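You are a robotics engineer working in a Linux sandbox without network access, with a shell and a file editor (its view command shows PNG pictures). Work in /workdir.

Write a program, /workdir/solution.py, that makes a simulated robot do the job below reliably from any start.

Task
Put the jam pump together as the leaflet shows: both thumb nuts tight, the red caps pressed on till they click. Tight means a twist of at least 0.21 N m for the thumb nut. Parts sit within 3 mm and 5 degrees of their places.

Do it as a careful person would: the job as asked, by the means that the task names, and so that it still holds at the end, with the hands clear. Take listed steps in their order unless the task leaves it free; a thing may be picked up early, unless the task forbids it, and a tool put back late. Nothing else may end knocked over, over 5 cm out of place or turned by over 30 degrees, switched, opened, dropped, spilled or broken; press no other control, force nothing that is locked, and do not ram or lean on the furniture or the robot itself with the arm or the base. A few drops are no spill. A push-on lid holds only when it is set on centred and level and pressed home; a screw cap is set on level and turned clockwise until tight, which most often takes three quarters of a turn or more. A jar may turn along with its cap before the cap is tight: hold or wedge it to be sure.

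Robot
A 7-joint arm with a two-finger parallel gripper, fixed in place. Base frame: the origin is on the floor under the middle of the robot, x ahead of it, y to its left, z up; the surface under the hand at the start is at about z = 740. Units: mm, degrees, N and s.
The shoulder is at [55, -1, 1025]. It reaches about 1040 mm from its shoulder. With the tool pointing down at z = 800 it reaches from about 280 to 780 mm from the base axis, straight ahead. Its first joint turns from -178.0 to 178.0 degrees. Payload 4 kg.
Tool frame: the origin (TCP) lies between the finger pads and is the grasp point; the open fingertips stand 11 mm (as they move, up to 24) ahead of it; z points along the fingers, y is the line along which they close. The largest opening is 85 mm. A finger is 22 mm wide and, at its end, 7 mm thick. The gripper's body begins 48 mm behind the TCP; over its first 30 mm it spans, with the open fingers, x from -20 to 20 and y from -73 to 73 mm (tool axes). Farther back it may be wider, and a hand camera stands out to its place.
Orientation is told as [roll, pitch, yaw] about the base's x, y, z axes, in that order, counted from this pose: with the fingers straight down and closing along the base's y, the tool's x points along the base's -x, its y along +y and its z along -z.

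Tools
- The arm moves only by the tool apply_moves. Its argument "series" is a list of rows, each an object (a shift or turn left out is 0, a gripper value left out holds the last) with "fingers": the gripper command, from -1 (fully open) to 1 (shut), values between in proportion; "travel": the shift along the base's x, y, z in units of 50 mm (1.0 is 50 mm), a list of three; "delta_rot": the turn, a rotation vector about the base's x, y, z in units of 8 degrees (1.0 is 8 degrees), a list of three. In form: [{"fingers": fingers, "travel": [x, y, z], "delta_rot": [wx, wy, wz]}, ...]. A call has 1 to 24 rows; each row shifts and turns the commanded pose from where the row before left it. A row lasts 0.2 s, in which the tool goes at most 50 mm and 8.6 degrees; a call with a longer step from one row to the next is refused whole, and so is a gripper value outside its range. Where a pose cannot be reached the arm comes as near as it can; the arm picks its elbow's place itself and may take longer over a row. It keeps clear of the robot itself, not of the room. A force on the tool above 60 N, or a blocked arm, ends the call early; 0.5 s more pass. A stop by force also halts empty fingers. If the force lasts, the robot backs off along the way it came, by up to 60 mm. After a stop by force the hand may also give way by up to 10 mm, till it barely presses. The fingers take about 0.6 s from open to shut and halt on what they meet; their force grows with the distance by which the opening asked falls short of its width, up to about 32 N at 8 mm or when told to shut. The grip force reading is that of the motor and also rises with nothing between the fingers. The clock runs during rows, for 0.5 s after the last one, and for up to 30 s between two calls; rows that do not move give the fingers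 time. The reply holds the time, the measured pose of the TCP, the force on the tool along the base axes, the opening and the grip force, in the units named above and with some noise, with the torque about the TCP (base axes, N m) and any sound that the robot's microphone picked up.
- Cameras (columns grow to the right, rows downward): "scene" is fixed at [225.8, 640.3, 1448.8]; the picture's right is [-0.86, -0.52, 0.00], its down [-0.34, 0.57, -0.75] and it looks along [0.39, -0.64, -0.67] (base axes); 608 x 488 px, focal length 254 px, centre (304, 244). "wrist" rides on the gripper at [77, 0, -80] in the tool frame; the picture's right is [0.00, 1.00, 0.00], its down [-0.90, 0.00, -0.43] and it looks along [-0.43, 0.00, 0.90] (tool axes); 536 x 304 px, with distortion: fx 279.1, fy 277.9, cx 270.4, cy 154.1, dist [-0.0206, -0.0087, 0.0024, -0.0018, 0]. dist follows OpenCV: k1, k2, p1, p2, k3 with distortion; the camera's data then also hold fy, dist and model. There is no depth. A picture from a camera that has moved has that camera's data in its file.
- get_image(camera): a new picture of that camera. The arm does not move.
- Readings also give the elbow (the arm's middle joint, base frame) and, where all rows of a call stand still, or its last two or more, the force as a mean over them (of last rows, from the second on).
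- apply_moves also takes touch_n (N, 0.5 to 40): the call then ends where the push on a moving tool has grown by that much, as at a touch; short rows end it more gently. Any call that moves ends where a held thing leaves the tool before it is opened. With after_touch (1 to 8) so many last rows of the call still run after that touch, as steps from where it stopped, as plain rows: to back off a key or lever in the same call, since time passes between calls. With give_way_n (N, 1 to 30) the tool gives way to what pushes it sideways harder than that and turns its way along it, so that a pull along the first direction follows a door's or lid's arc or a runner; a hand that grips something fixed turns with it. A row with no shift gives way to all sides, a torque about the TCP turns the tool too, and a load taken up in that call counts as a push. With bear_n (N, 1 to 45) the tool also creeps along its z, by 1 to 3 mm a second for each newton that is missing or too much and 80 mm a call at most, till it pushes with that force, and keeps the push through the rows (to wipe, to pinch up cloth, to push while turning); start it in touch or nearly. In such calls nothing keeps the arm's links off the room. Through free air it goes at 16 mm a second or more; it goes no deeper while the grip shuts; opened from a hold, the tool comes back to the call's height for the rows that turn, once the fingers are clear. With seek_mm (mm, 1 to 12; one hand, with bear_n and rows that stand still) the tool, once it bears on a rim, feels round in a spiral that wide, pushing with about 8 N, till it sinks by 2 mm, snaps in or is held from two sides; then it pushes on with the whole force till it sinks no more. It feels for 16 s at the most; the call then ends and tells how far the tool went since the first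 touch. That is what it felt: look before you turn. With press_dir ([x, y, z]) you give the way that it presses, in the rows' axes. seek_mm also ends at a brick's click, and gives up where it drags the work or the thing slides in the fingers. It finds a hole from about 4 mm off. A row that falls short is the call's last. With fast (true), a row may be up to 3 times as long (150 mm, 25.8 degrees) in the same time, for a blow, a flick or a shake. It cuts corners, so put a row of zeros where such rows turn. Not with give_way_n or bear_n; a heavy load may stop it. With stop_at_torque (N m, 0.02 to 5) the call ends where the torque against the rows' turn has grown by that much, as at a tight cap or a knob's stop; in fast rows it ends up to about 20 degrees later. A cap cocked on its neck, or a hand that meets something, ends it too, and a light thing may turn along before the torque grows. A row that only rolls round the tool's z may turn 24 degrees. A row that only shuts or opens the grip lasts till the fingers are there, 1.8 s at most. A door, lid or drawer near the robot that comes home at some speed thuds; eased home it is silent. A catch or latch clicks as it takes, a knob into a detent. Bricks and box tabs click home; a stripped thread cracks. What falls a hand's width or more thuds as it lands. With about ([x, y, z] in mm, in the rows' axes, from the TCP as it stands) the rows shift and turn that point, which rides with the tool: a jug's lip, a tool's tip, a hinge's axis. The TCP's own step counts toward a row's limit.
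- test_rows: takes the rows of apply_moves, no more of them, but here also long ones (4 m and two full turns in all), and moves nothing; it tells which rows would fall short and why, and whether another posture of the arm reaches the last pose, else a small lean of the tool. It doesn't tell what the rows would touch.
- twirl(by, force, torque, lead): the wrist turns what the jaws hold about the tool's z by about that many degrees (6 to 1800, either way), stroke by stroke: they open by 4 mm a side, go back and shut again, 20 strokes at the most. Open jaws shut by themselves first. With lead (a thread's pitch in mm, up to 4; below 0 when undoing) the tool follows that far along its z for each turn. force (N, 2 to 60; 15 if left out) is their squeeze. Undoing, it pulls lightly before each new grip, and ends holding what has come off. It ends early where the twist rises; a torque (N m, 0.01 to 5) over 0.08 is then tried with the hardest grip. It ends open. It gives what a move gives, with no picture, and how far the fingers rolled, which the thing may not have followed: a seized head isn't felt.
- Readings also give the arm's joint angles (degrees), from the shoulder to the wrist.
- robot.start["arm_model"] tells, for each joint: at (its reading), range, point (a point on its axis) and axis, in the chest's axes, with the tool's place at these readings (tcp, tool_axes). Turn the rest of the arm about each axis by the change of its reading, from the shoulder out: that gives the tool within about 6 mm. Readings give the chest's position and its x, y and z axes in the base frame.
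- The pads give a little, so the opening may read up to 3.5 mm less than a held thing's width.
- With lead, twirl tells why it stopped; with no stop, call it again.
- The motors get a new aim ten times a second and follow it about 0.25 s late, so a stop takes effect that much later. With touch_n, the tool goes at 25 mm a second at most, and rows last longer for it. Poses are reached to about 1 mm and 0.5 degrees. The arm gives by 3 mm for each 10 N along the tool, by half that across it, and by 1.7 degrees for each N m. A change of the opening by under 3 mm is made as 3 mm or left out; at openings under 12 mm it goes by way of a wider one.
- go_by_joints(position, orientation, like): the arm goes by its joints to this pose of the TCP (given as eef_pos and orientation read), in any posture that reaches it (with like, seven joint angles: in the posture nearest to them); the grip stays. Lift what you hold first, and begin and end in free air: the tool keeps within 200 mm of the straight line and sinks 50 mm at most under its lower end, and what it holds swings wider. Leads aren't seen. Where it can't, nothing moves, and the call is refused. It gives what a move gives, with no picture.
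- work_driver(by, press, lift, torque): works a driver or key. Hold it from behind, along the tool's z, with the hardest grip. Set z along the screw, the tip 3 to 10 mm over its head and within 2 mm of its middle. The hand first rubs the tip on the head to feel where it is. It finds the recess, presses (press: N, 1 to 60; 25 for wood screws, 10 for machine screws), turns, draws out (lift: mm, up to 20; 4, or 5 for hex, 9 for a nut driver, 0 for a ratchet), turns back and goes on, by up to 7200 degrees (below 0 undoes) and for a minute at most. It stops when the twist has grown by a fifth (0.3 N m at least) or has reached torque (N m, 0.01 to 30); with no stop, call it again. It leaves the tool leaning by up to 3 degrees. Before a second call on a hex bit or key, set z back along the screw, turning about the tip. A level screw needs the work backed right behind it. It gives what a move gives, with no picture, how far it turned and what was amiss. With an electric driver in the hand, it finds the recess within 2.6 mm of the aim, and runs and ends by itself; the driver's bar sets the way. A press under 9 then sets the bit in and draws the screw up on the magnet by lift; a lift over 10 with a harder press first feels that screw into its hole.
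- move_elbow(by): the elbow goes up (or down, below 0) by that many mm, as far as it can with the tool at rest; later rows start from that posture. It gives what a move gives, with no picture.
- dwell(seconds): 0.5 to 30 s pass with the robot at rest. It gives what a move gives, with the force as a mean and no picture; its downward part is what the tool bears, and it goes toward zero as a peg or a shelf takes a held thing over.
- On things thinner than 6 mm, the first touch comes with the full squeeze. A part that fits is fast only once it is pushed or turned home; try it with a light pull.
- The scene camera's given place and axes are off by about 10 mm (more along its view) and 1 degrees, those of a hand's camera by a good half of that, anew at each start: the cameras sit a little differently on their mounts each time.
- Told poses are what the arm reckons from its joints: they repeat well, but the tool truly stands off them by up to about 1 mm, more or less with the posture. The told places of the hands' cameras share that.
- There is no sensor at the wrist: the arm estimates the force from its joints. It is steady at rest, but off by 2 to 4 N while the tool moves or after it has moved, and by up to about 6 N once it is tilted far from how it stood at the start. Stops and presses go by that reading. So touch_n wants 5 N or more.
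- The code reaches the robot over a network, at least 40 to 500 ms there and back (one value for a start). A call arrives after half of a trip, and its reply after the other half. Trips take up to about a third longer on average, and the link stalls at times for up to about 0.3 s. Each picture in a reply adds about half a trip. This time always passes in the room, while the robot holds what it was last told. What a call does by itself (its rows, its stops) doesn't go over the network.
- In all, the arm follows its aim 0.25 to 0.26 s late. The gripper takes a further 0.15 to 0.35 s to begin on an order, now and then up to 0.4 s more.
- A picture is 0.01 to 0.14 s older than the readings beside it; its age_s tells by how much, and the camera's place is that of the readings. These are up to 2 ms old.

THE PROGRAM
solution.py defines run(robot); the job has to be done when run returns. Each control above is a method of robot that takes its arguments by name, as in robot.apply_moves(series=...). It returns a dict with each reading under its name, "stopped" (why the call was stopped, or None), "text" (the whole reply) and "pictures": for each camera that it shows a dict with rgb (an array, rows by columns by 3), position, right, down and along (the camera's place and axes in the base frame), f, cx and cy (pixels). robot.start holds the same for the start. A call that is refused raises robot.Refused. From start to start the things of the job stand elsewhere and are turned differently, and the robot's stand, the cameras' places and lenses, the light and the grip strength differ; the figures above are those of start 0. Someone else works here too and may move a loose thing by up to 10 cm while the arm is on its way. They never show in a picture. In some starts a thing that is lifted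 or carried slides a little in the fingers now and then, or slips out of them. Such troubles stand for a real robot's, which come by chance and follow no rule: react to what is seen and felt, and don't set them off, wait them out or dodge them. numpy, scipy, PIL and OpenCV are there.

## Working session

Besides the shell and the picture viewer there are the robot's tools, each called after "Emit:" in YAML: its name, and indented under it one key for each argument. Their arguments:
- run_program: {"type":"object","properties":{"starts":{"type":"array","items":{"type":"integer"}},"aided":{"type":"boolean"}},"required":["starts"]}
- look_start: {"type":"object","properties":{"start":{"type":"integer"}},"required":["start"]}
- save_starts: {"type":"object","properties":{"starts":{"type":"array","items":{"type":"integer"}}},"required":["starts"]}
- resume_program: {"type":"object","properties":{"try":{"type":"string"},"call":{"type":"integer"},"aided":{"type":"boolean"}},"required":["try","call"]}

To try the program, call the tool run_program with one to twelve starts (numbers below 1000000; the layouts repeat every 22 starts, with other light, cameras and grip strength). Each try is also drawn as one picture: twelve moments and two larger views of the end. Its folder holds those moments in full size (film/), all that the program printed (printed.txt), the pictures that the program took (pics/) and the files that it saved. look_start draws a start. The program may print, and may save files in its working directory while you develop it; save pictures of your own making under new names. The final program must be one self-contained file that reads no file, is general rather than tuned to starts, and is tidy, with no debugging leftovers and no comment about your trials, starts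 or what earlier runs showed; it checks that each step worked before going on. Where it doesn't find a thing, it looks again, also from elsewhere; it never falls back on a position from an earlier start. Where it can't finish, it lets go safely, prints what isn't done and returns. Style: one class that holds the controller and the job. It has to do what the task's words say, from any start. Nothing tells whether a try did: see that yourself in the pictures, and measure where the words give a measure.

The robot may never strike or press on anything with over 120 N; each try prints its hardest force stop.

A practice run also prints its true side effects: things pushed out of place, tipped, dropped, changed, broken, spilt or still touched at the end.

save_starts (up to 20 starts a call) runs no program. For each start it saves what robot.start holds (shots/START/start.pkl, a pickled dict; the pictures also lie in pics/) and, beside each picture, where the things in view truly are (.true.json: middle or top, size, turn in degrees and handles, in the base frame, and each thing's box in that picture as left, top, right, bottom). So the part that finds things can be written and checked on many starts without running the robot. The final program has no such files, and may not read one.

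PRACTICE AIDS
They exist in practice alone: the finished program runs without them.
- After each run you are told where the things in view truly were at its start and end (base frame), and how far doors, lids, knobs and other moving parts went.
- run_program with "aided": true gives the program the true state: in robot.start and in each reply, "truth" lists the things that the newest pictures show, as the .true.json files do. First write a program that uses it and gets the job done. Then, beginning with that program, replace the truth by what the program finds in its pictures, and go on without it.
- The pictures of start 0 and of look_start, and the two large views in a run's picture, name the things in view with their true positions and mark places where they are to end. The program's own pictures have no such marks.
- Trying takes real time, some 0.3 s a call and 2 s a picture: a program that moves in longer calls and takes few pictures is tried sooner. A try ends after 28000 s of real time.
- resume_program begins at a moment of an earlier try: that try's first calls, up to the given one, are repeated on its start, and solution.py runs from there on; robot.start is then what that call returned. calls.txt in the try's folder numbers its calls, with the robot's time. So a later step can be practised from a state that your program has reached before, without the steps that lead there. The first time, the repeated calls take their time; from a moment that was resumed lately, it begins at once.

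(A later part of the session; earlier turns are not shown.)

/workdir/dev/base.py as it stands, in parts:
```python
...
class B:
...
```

View /workdir/dev/v.png

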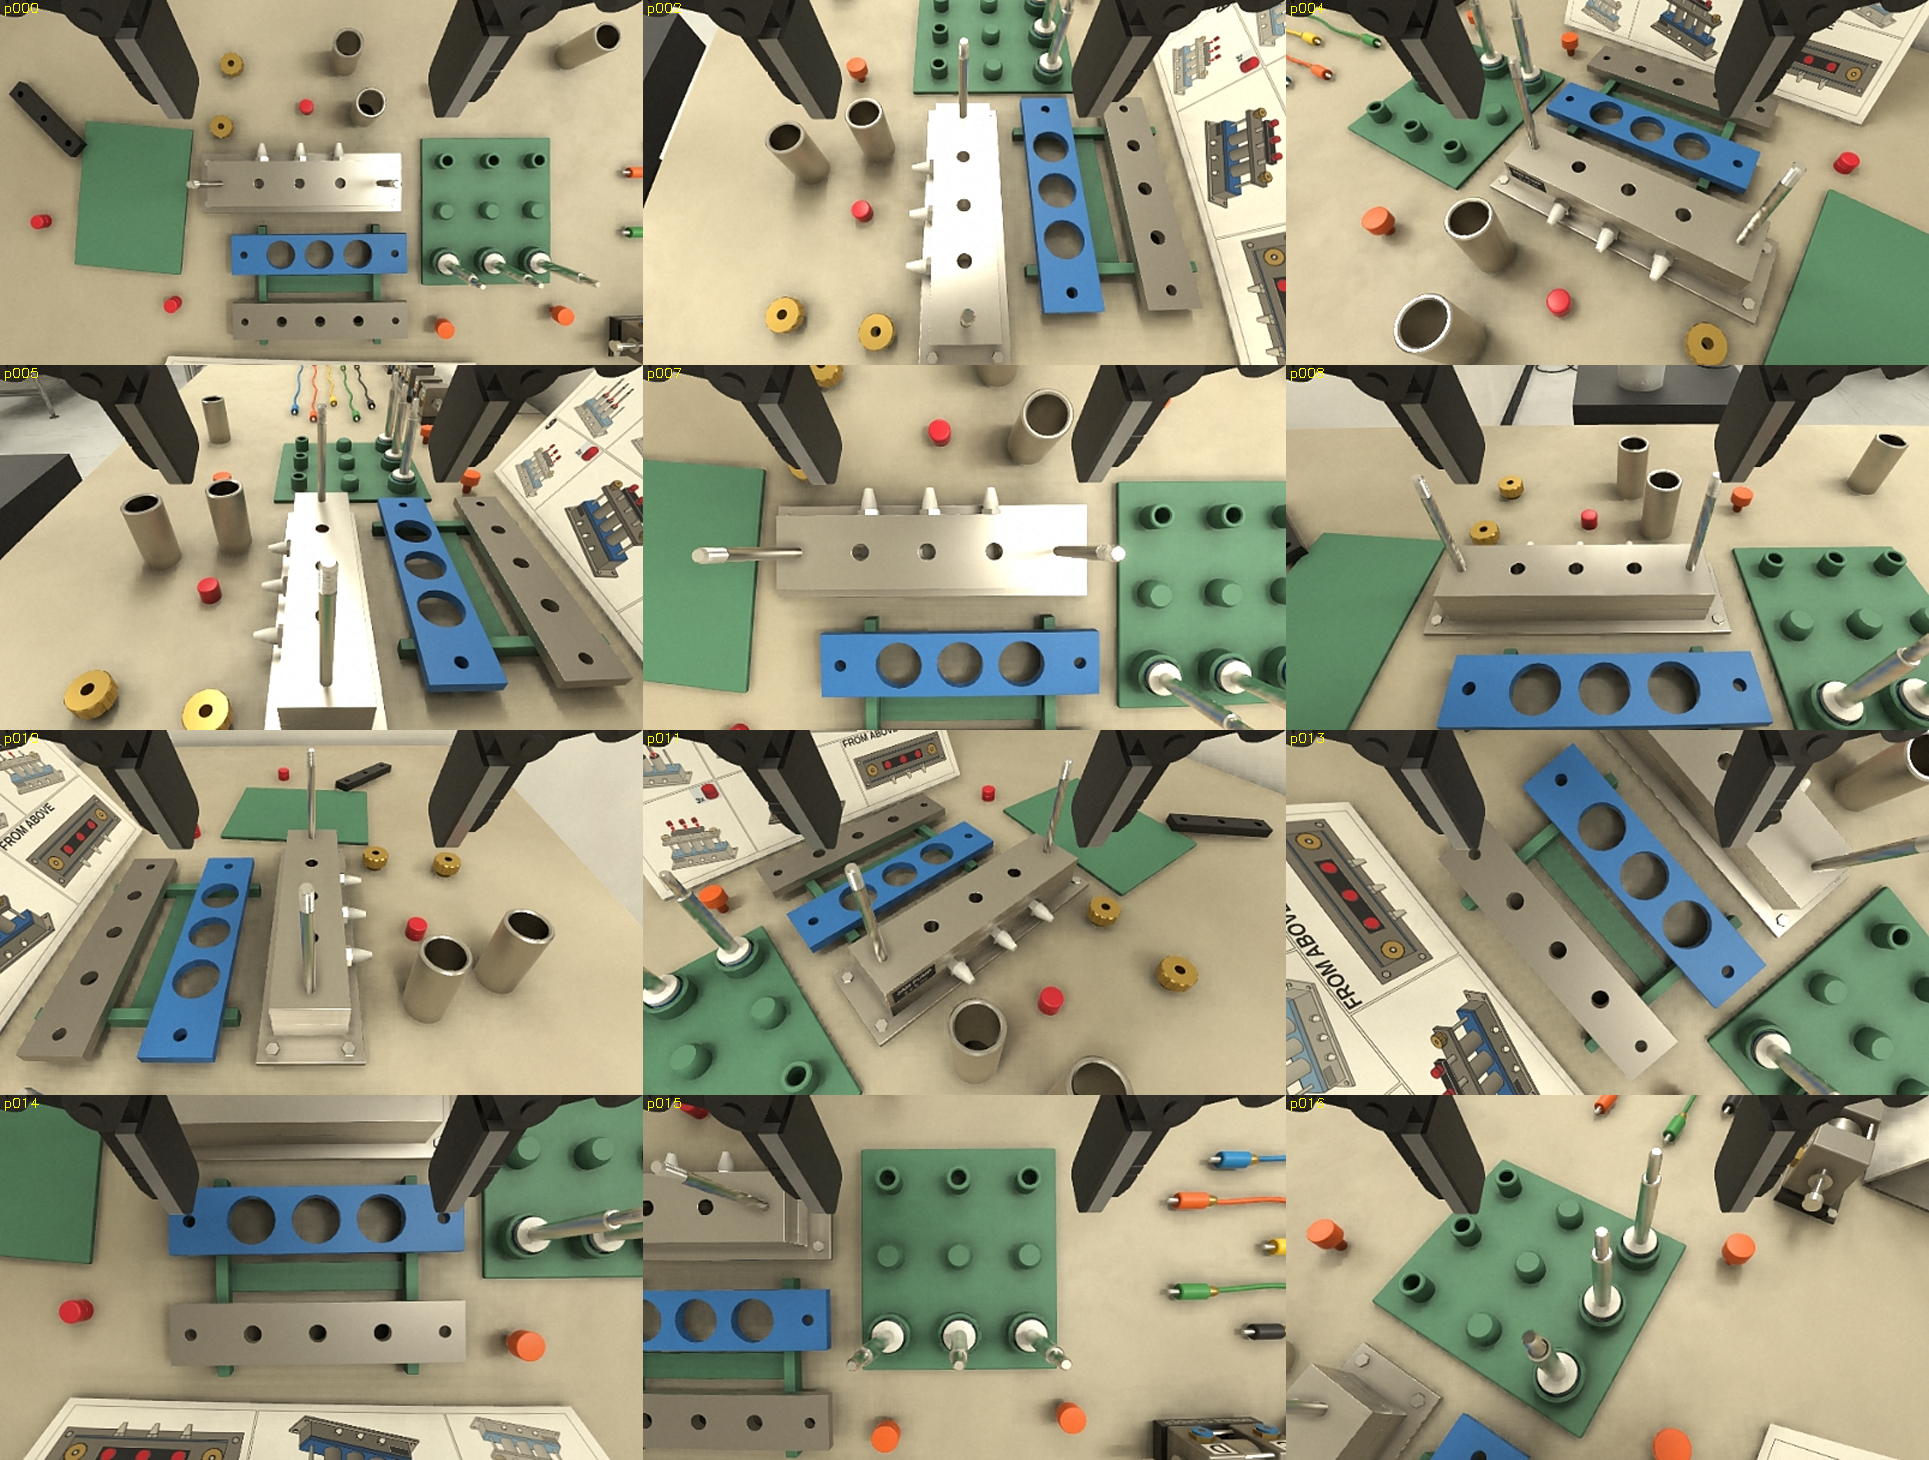

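View /workdir/dev/v2.png

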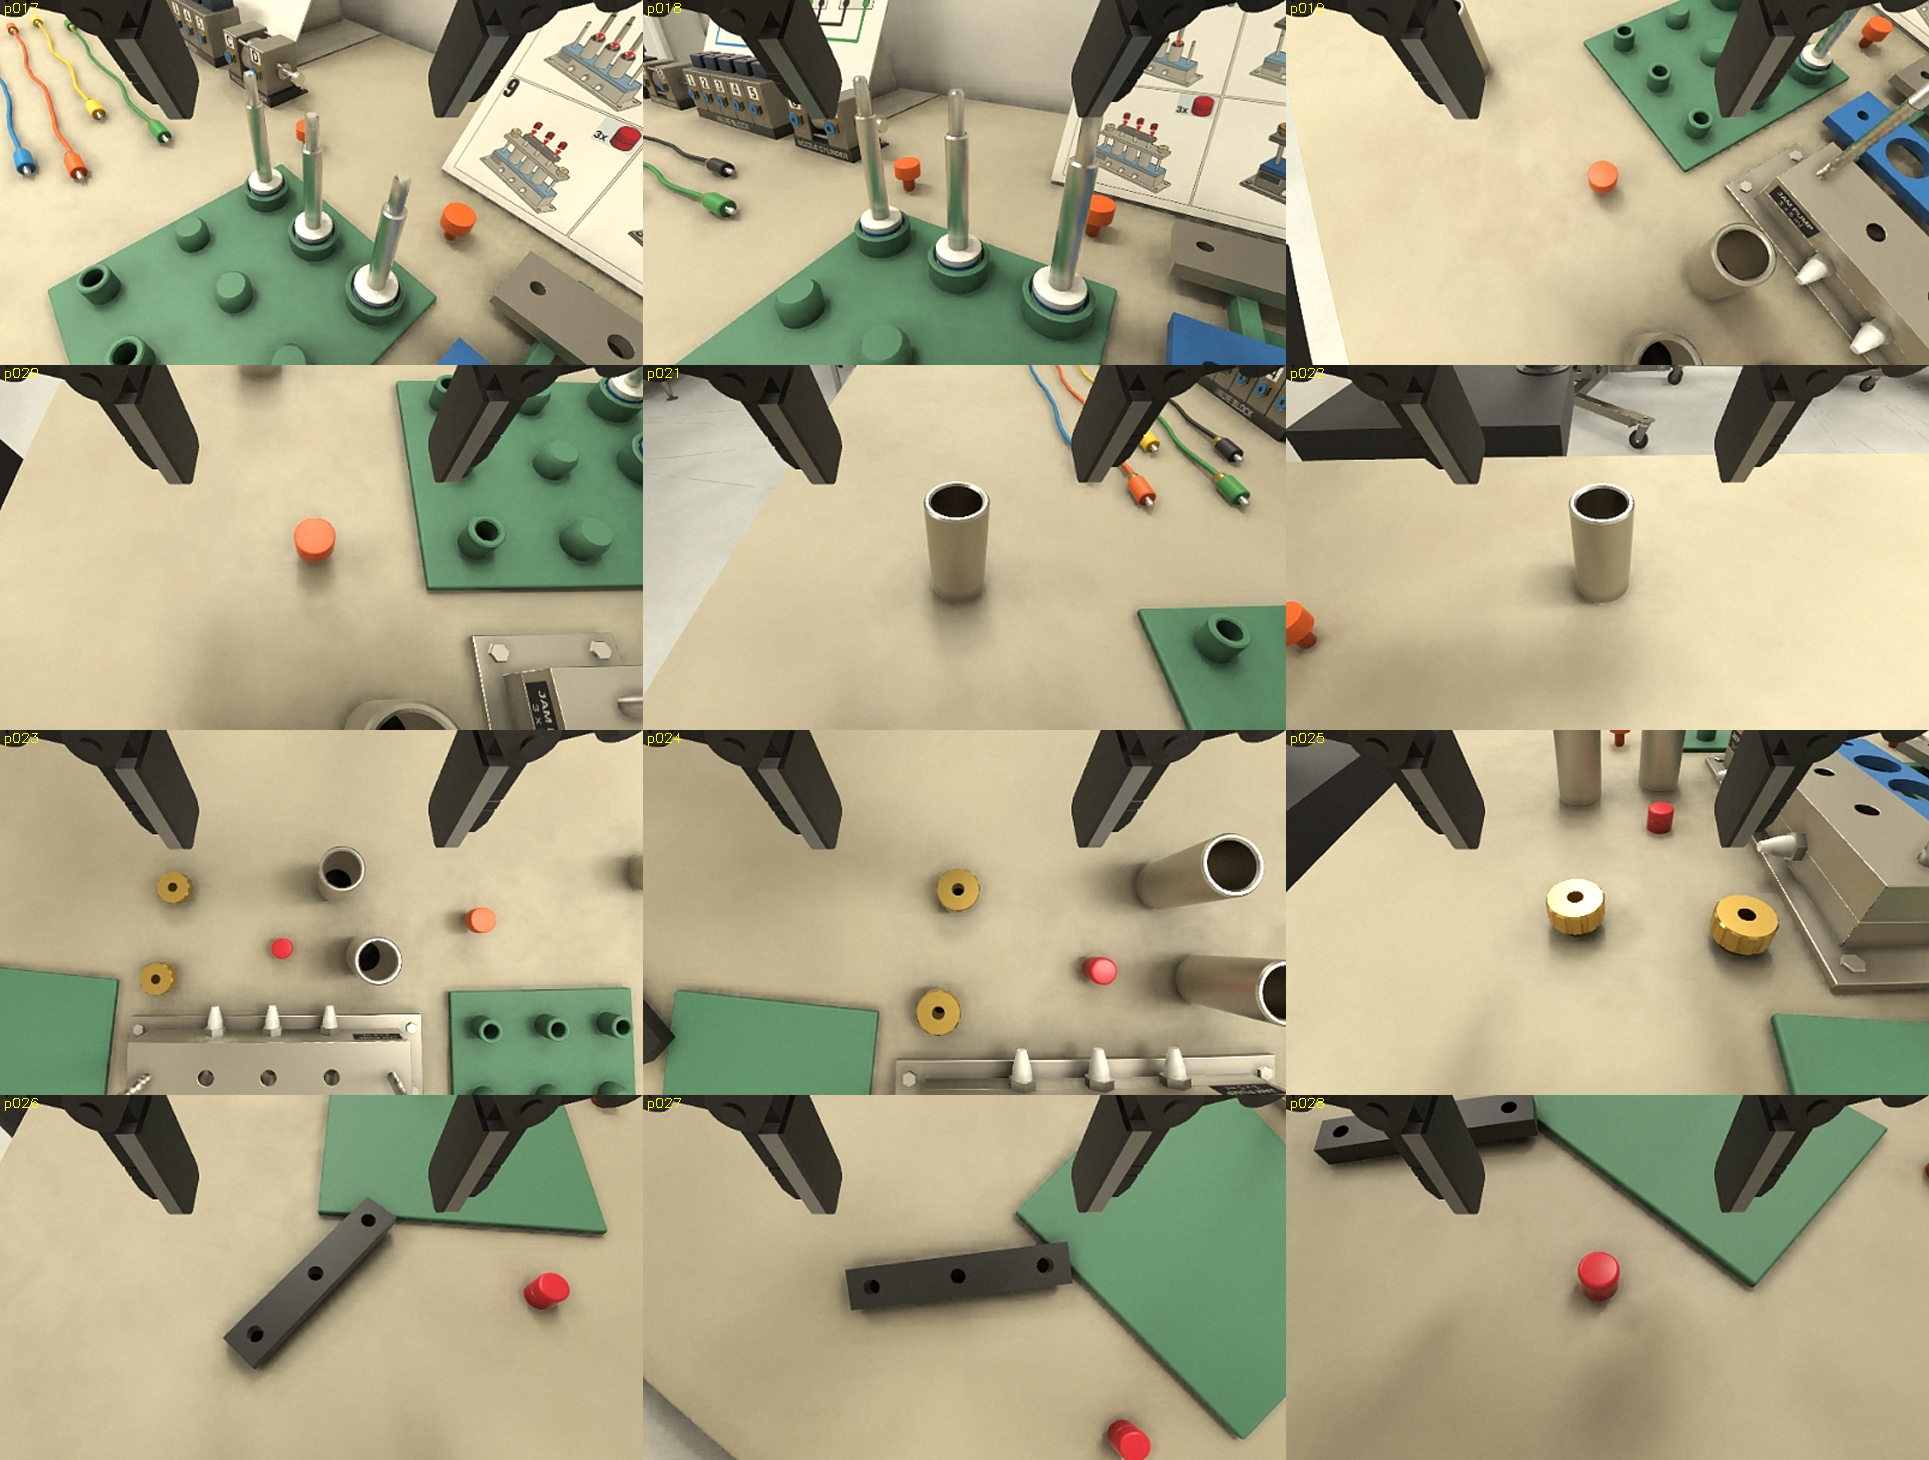

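```bash
cd /workdir && python3 - <<'E'
import json,numpy as np
from collections import defaultdict
D=defaultdict(list)
for s in range(22):
    T={}
    for c in ('scene','wrist'):
        for t in json.load(open(f'shots/{s}/pics/000_{c}.true.json'))['things']:
            T[(t['name'],tuple(t['centre']))]=t
    S=[t for t in T.values() if t['name']=='seat plate'][0]
    a=np.radians(S['yaw']); u=np.array([np.cos(a),np.sin(a)]); v=np.array([-u[1],u[0]])
    for t in T.values():
        d=np.array(t['centre'][:2])-S['centre'][:2]
        D[t['name']].append([d@u,d@v,np.hypot(t['centre'][0]-60,t['centre'][1]),np.degrees(np.arctan2(t['centre'][1],t['centre'][0]-60))])
    D['robot'].append([(np.array([60,0])-S['centre'][:2])@u,(np.array([60,0])-S['centre'][:2])@v,0,0])
for k,v in D.items(): v=np.array(v); print(k,v.min(0).round(),v.max(0).round())
E
python3 -c "import torch" ; pip list 2>/dev/null | head -50; free -g
python3 - <<'E'
import pickle,cv2,numpy as np
def crop(n,x,y,w,h,s):
    im=pickle.load(open(f'/workdir/runs/005_start5/p{n:03d}.pkl','rb'))['rgb'][::-1,::-1,::-1]
    return cv2.resize(im[y:y+h,x:x+w],None,fx=s,fy=s,interpolation=cv2.INTER_CUBIC)
a=np.hstack([crop(18,170,50,240,240,3),crop(21,205,85,120,120,6)])
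b=np.hstack([crop(25,210,100,60,90,6),crop(5,245,150,60,90,6),crop(18,190,100,60,90,6),crop(28,230,110,60,90,6)])
cv2.imwrite('/workdir/dev/v.png',np.vstack([a,b]))
E
```

```text
seat plate [  0.   0. 563. -85.] [  0.   0. 660.  15.]
clamp plate [-10.  80. 651. -86.] [  1.  89. 744.  13.]
yoke bar [ 196. -311.  392. -120.] [416. 125. 879.  -6.]
cylinder [-422. -338.  310.  -72.] [ 44. 146. 834.  53.]
piston [-340.  -77.  572.  -66.] [-166.   25.  763.   44.]
check valve [-410. -314.  324.  -64.] [ 65. 178. 811.  49.]
rod cap [-176. -353.  259. -111.] [406. 148. 869.  26.]
thumb nut [ -47. -340.  290.  -90.] [393. 135. 733.  17.]
robot [-352. -648.    0.    0.] [ 172. -558.    0.    0.]
peg board [-250.  -61.  563.   26.] [-250.  -61.  563.   26.]
               total        used        free      shared  buff/cache   available
Mem:               3           0           3           0           0           3
Swap:              0           0           0Traceback (most recent call last):
  File "<string>", line 1, in <module>
    import torch
ModuleNotFoundError: No module named 'torch'
```

View /workdir/dev/v.png

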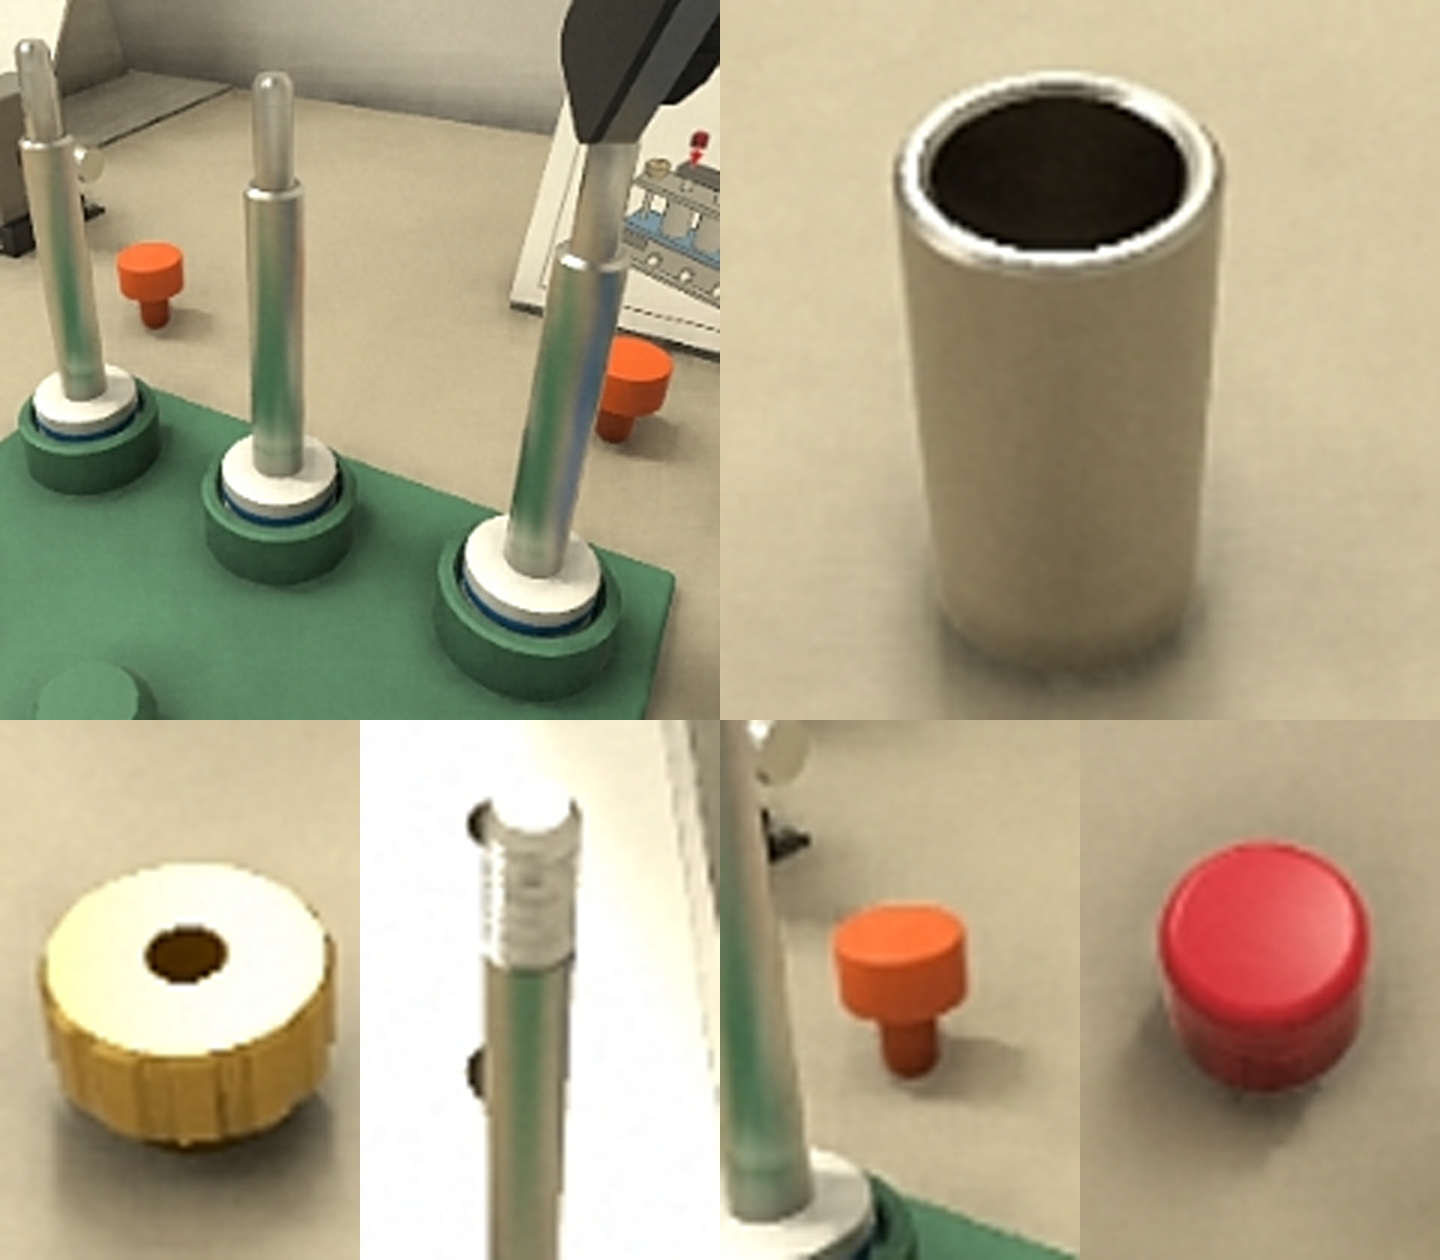

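View /workdir/runs/005_start5/film.png

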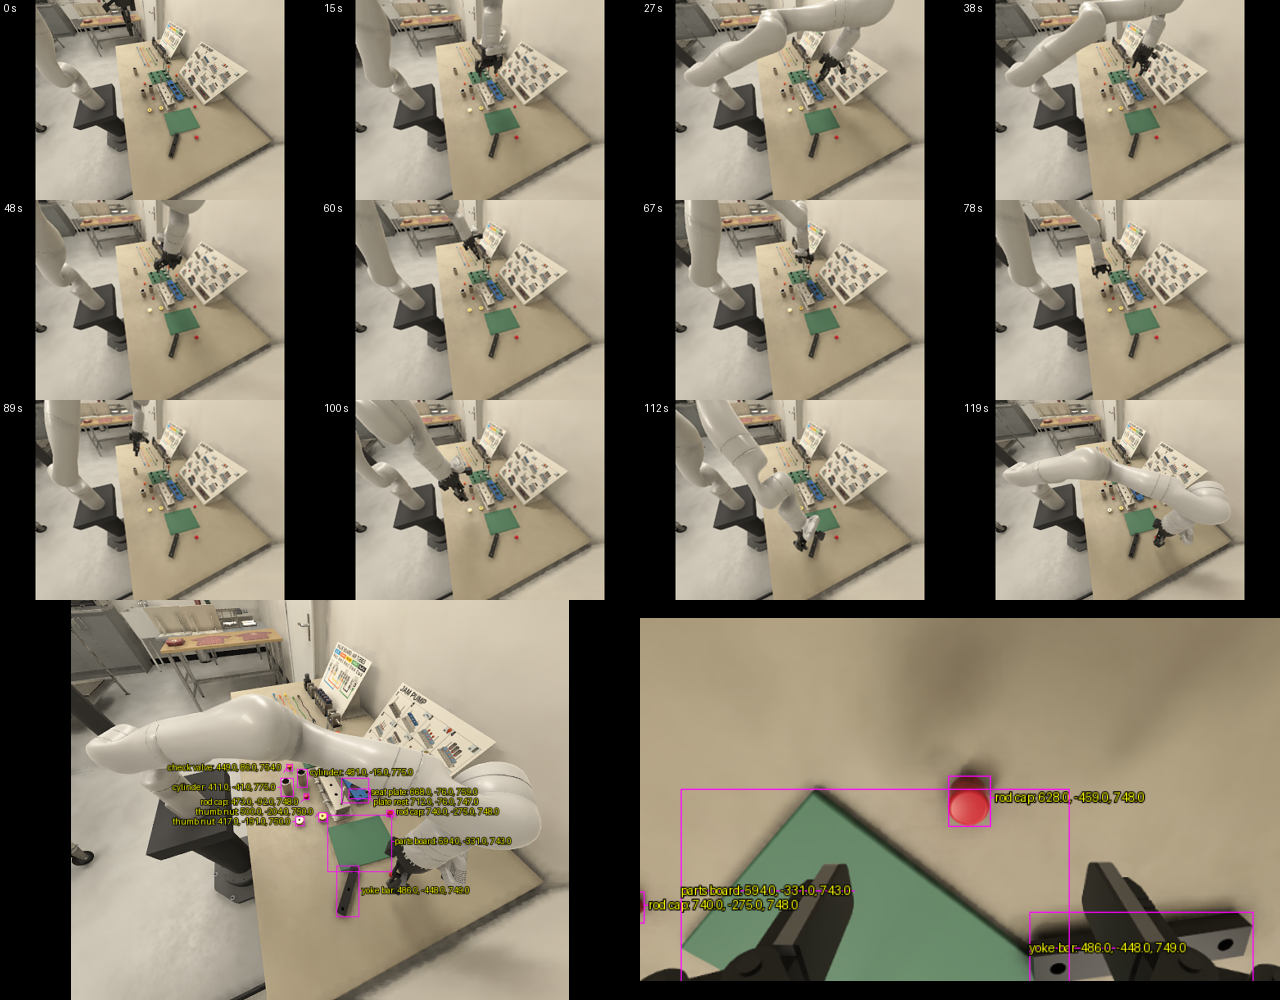

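```bash
cd /workdir && python3 - <<'E'
import pickle
for s in (0,1,2,3,22):
    w=pickle.load(open(f'shots/{s}/start.pkl','rb'))['pictures']['wrist']; print({k:v for k,v in w.items() if k in('f','fy','cx','cy','dist')})
import glob,numpy as np
for f in sorted(glob.glob('runs/005_start5/p0*.pkl'))[:8]:
    d=pickle.load(open(f,'rb')); R=d['R']; print((R.T@(d['position']-d['p'])).round(2),(R.T@d['along']).round(4),(R.T@d['right']).round(4),d['age_s'])
E
mkdir -p src; cat > src/10_geom.py <<'E'


# ---------------------------------------------------------------- geometry

def unit(v):
    v = np.asarray(v, float)
    return v / np.maximum(np.linalg.norm(v, axis=-1, keepdims=True), 1e-12)


def turn(axis, degrees):
    """Rotation matrix about an axis."""
    return Rotation.from_rotvec(unit(axis) * np.radians(degrees)).as_matrix()


def turn_between(a, b):
    """The smallest rotation that takes direction a to direction b."""
    axis = np.cross(a, b)
    if np.linalg.norm(axis) < 1e-9:
        axis = np.cross(a, X if abs(a[0]) < 0.9 else Y)
    return turn(axis, angle(a, b))


def rotvec(R):
    return Rotation.from_matrix(R).as_rotvec(degrees=True)


def angle(a, b):
    return np.degrees(np.arccos(np.clip((unit(a) * unit(b)).sum(-1), -1, 1)))


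def wrap(degrees):
    return (degrees + 180) % 360 - 180


def heading(v):
    return np.degrees(np.arctan2(v[..., 1], v[..., 0]))


def pose(p=(0, 0, 0), R=None):
    T = np.eye(4)
    T[:3, 3] = p
    if R is not None:
        T[:3, :3] = R
    return T


def shifted(T, by):
    return pose(T[:3, 3] + by, T[:3, :3])


def to_world(T, points):
    return np.asarray(points, float) @ T[:3, :3].T + T[:3, 3]


def to_local(T, points):
    return (np.asarray(points, float) - T[:3, 3]) @ T[:3, :3]


def nudged(T, twist):
    """T shifted by twist[:3] and turned about its own origin by twist[3:] (radians)."""
    return pose(T[:3, 3] + twist[:3], Rotation.from_rotvec(twist[3:]).as_matrix() @ T[:3, :3])


def between(A, B, mm, degrees):
    """Poses on the straight way from A to B (B included) in steps of at most mm and degrees."""
    twist = np.r_[B[:3, 3] - A[:3, 3], np.radians(rotvec(B[:3, :3] @ A[:3, :3].T))]
    n = int(np.ceil(max(norm(twist[:3]) / mm, np.degrees(norm(twist[3:])) / degrees, 1e-6)))
    return [nudged(A, twist * (i + 1) / n) for i in range(n)]


def bounding_radius(shape):
    return max(np.hypot(np.hypot(abs(p.x) + p.hx, abs(p.y) + (p.hy or 0)), max(-p.z0, p.z1)) for p in shape)


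def distance_to(shape, q):
    """Signed distance from points q, given in the shape's frame, to the shape with its holes filled."""
    best = np.full(q.shape[:-1], np.inf)
    for p in shape:
        x, y = np.abs(q[..., 0] - p.x), np.abs(q[..., 1] - p.y)
        if p.hy is None:
            side = np.hypot(x, y) - p.hx
        else:
            x, y = x - p.hx, y - p.hy
            side = np.hypot(np.maximum(x, 0), np.maximum(y, 0)) + np.minimum(np.maximum(x, y), 0)
        end = np.maximum(p.z0 - q[..., 2], q[..., 2] - p.z1)
        outside = np.hypot(np.maximum(side, 0), np.maximum(end, 0))
        best = np.minimum(best, outside + np.minimum(np.maximum(side, end), 0))
    return best


def cast(shape, eye, rays):
    """Distance along unit rays from eye to the shape, all in the shape's frame; inf where they miss."""
    rays = np.where(np.abs(rays) < 1e-9, 1e-9, rays)
    flat = rays[:, 0] ** 2 + rays[:, 1] ** 2

    def slab(axis, low, high):
        a, b = (low - eye[axis]) / rays[:, axis], (high - eye[axis]) / rays[:, axis]
        return np.minimum(a, b), np.maximum(a, b)

    def disc(x, y, r):
        dx, dy = eye[0] - x, eye[1] - y
        middle = -(dx * rays[:, 0] + dy * rays[:, 1]) / flat
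        square = middle ** 2 - (dx * dx + dy * dy - r * r) / flat
        half = np.where(square > 0, np.sqrt(np.abs(square)), -1.0)
        return middle - half, middle + half

    best = np.full(len(rays), np.inf)
    for p in shape:
        spans = [slab(2, p.z0, p.z1)]
        if p.hy is None:
            spans.append(disc(p.x, p.y, p.hx))
        else:
            spans += [slab(0, p.x - p.hx, p.x + p.hx), slab(1, p.y - p.hy, p.y + p.hy)]
        enter, leave = np.max([s[0] for s in spans], 0), np.min([s[1] for s in spans], 0)
        for hole in p.holes:
            a, b = disc(*hole)
            enter = np.where((a < enter) & (enter < b), b, enter)
        best = np.where((enter < leave) & (enter > 0), np.minimum(best, enter), best)
    return best


def outline(shape, eye, step):
    """Points on the edges of a shape that face the eye, about step mm apart.

    Columns: point (0:3), tangent (3:6), way out of the material (6:9), kind of edge (9), prism (10).
    """
    rows = []

    def add(points, tangents, outward, kind, index):
        block = np.empty((len(points), 11))
        block[:, 0:3], block[:, 3:6], block[:, 6:9], block[:, 9:] = points, tangents, outward, (kind, index)
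        rows.append(block)

    def spread(half):
        n = max(2, int(2 * half / step))
        return ((np.arange(n) + 0.5) / n * 2 - 1) * half

    def circle(x, y, r):
        a = np.linspace(0, 2 * np.pi, max(12, int(2 * np.pi * r / step)), endpoint=False)
        out = np.c_[np.cos(a), np.sin(a), 0 * a]
        return out * r + (x, y, 0), out

    for index, p in enumerate(shape):
        centre = np.array([p.x, p.y, 0.0])
        if p.hy is None:
            contours = [(*circle(p.x, p.y, p.hx), RIM)]
            toward = (eye - centre) * (1, 1, 0)
            graze = np.degrees(np.arccos(min(1.0, p.hx / max(norm(toward), 1e-6))))
            grazing = [turn(Z, s * graze) @ unit(toward) for s in (1, -1)] if graze > 10 else []
            uprights = [(centre + out * p.hx, out) for out in grazing]
        else:
            contours = []
            for out, half, along in ((X, p.hx, p.hy), (-X, p.hx, p.hy), (Y, p.hy, p.hx), (-Y, p.hy, p.hx)):
                points = centre + out * half + spread(along)[:, None] * np.array([-out[1], out[0], 0])
                contours.append((points, np.tile(out, (len(points), 1)), RIM))
            corners = [(centre + (sx * p.hx, sy * p.hy, 0), np.array([sx, sy, 0.0]))
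                       for sx in (1, -1) for sy in (1, -1)]
            uprights = [(c, out) for c, out in corners if ((eye - c) * out).max() > 0]
        for hole in p.holes:
            points, out = circle(*hole)
            contours.append((points, -out, MOUTH))
        for points, out, kind in contours:
            tangents = np.c_[-out[:, 1], out[:, 0], out[:, 2]]
            wall_seen = ((eye - points) * out).sum(1) > 0
            for z, sign in ((p.z1, 1), (p.z0, -1)):
                if (eye[2] - z) * sign > 0:
                    add(points + z * Z, tangents, out, kind, index)
                else:
                    add(points[wall_seen] + z * Z, tangents[wall_seen], sign * Z, kind + 1, index)
        heights = ((p.z0 + p.z1) / 2 + spread((p.z1 - p.z0) / 2))[:, None] * Z
        for foot, out in uprights:
            add(foot + heights, Z, out, FLANK, index)
    return np.vstack(rows)
E
cat > dev/lib0.py <<'E'
from collections import namedtuple
from types import SimpleNamespace as NS
import cv2, numpy as np, pickle, glob
from numpy.linalg import inv, norm
from scipy.spatial.transform import Rotation
np.set_printoptions(suppress=True,precision=2,linewidth=160)
X,Y,Z=np.eye(3)
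Prism=namedtuple('Prism','x y z0 z1 hx hy holes')
def box(sx,sy,z0,z1,x=0,y=0,holes=()): return Prism(x,y,z0,z1,sx/2,sy/2,tuple((hx,0,d/2) for hx,d in holes))
def rod(d,z0,z1,x=0,y=0,bore=0): return Prism(x,y,z0,z1,d/2,None,((x,y,bore/2),) if bore else ())
RIM,FAR_RIM,MOUTH,FAR_MOUTH,FLANK=range(5)
exec(open('/workdir/src/10_geom.py').read())
def load(f):
    d=pickle.load(open(f,'rb'))
    K=np.array([[d['f'],0,d['cx']],[0,d['fy'],d['cy']],[0,0,1]])
    m=cv2.initUndistortRectifyMap(K,np.array(d['dist']),None,K,d['rgb'].shape[1::-1],cv2.CV_32FC1)
    rgb=cv2.remap(d['rgb'].astype(np.float32),*m,cv2.INTER_CUBIC,borderMode=cv2.BORDER_REPLICATE)
    R=Rotation.from_matrix(np.c_[d['right'],d['down'],d['along']]).as_matrix()
    T=pose(d['position'],R)
    return NS(rgb=rgb,told=T,T=T,f=np.array([d['f'],d['fy']]),c=np.array([d['cx'],d['cy']]),tool=pose(d['p'],d['R']),name=f,truth=d.get('truth'))
def project(v,P):
    q=to_local(v.T,P); return q[...,:2]/np.maximum(q[...,2:],1)*v.f+v.c
HAND=[box(26,16,-30,12,y=s*49) for s in(1,-1)]+[box(40,40,-75,-26,y=s*58) for s in (1,-1)]
def match(v,th,things,reach,step=3,sel=None):
    eye=v.T[:3,3]; dist=norm(eye-th.T[:3,3])
    E=outline(th.shape,to_local(th.T,eye),step*dist/280)
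    if sel: E=E[sel(E)]
    P=to_world(th.T,E[:,:3]); uv=project(v,P)
    ok=(uv>4).all(1)&(uv<(531,299)).all(1)
    E,P,uv=E[ok],P[ok],uv[ok]
    if len(E)==0: return None
    d=norm(P-eye,axis=1); rays=(P-eye)/d[:,None]; ok=np.ones(len(P),bool)
    for o in things+[NS(shape=HAND,T=v.tool)]:
        ok&=cast(o.shape,to_local(o.T,eye),rays@o.T[:3,:3])>d-0.8
    E,P,uv=E[ok],P[ok],uv[ok]
    if len(E)==0: return None
    R=th.T[:3,:3]
    t=unit(project(v,P+E[:,3:6]@R.T*.1)-uv); n=np.c_[t[:,1],-t[:,0]]
    n*=np.sign(((project(v,P+E[:,6:9]@R.T*.1)-uv)*n).sum(1))[:,None]
    s=np.arange(-reach-1.5,reach+1.6,.5)
    prof=0
    for k in(-1,0,1):
        g=(uv[:,None]+s[None,:,None]*n[:,None]+k*t[:,None]).astype(np.float32)
        prof=prof+cv2.remap(v.rgb,g[...,0],g[...,1],cv2.INTER_CUBIC,borderMode=cv2.BORDER_REPLICATE)/3
    dp=prof[:,4:]-prof[:,:-4]; s=s[2:-2]
    G=norm(dp,axis=2)
    if getattr(th,'col',None) is not None and reach>2.5: G=np.maximum(-dp@th.col,0)
    pk=(G[:,1:-1]>=G[:,2:])&(G[:,1:-1]>G[:,:-2])
    sc=G[:,1:-1]*pk*np.exp(-.5*(s[1:-1]/reach)**2)
    i=sc.argmax(1)+1; r=np.arange(len(i))
    a,b,c=G[r,i-1],G[r,i],G[r,i+1]
    off=s[i]+.25*(a-c)/np.minimum(a-2*b+c,-1e-6)
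    w=np.clip((b-8)/30,0,1)*(sc.max(1)>0); off=np.where(w>0,off,0)
    q=to_local(v.T,P); nf=n*v.f
    g=np.c_[nf,-(nf*q[:,:2]).sum(1)/q[:,2]]/q[:,2:]@v.T[:3,:3].T
    return NS(E=E,P=P,uv=uv,n=n,off=off,w=w,g=g,q=q)
def overlay(v,things,sc=3,step=2):
    im=cv2.resize(np.clip(v.rgb,0,255).astype(np.uint8)[:,:,::-1],None,fx=sc,fy=sc,interpolation=cv2.INTER_CUBIC).copy()
    for th in things:
        m=match(v,th,things,2,step)
        if m is None: continue
        for p in m.uv: cv2.circle(im,tuple(int(round(x)) for x in (p+.5)*sc-.5),1,(255,0,255),-1)
    return im
E
cat > dev/cal0.py <<'E'
exec(open('/workdir/dev/lib0.py').read())
V=[load(f) for f in sorted(glob.glob('/workdir/runs/005_start5/p0*.pkl'))]
def TH(name,shape,p,yaw,col=None,sel=None): return NS(name=name,shape=shape,T=pose(p,turn(Z,yaw)),col=None if col is None else np.array(col,float),sel=sel)
three=(-50,0,50)
seat=TH('seat',[box(228,52,-5,5,holes=[(x,37.5) for x in three]+[(x,10) for x in(-98,98)])],[668,-76,759],-90,[-1,0,1])
clamp=TH('clamp',[box(228,48,-5,5,holes=[(x,13) for x in three]+[(x,10) for x in(-98,98)])],[756,-75,759],-90,sel=lambda E:E[:,9]==MOUTH)
peg=TH('peg',[box(176,200,0,6)],[617,150,740],-90,[-1,1,0])
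things=[seat,clamp,peg]
cv2.imwrite('/workdir/dev/v.png',np.vstack([overlay(V[i],things)[::-1,::-1] for i in(0,14)]))
E
python3 dev/cal0.py
```

```text
{'f': 279.1, 'cx': 270.4, 'cy': 154.1, 'fy': 277.9, 'dist': array([-0.0206, -0.0087,  0.0024, -0.0018,  0.    ])}
{'f': 279.1, 'cx': 270.4, 'cy': 154.1, 'fy': 277.9, 'dist': array([-0.0206, -0.0087,  0.0024, -0.0018,  0.    ])}
{'f': 279.1, 'cx': 270.4, 'cy': 154.1, 'fy': 277.9, 'dist': array([-0.0206, -0.0087,  0.0024, -0.0018,  0.    ])}
{'f': 279.1, 'cx': 270.4, 'cy': 154.1, 'fy': 277.9, 'dist': array([-0.0206, -0.0087,  0.0024, -0.0018,  0.    ])}
{'f': 279.1, 'cx': 270.4, 'cy': 154.1, 'fy': 277.9, 'dist': array([-0.0206, -0.0087,  0.0024, -0.0018,  0.    ])}
[ 76.42   0.64 -80.15] [-4.299e-01  8.000e-04  9.029e-01] [-2.e-04  1.e+00 -9.e-04] 0.031
[ 77.2    0.94 -80.43] [-4.286e-01 -5.000e-04  9.036e-01] [2.e-04 1.e+00 7.e-04] 0.042
[ 77.32   0.73 -80.  ] [-0.4303 -0.0011  0.9027] [5.0e-04 1.0e+00 1.6e-03] 0.029
[ 77.79   0.18 -80.35] [-0.4305 -0.0012  0.9026] [-1.0e-04  1.0e+00  1.3e-03] 0.049
[ 77.44  -0.3  -80.41] [-4.296e-01 -7.000e-04  9.030e-01] [-7.0000e-04  1.0001e+00  5.0000e-04] 0.027
[ 77.48   0.4  -80.43] [-4.303e-01 -2.000e-04  9.026e-01] [9.e-04 1.e+00 5.e-04] 0.031
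[ 76.79   0.86 -80.33] [-4.300e-01  1.000e-04  9.029e-01] [-6.0000e-04  1.0001e+00 -4.0000e-04] 0.026
[ 76.49   0.5  -80.43] [-4.299e-01 -1.000e-04  9.028e-01] [-9.e-04  1.e+00 -3.e-04] 0.021
```

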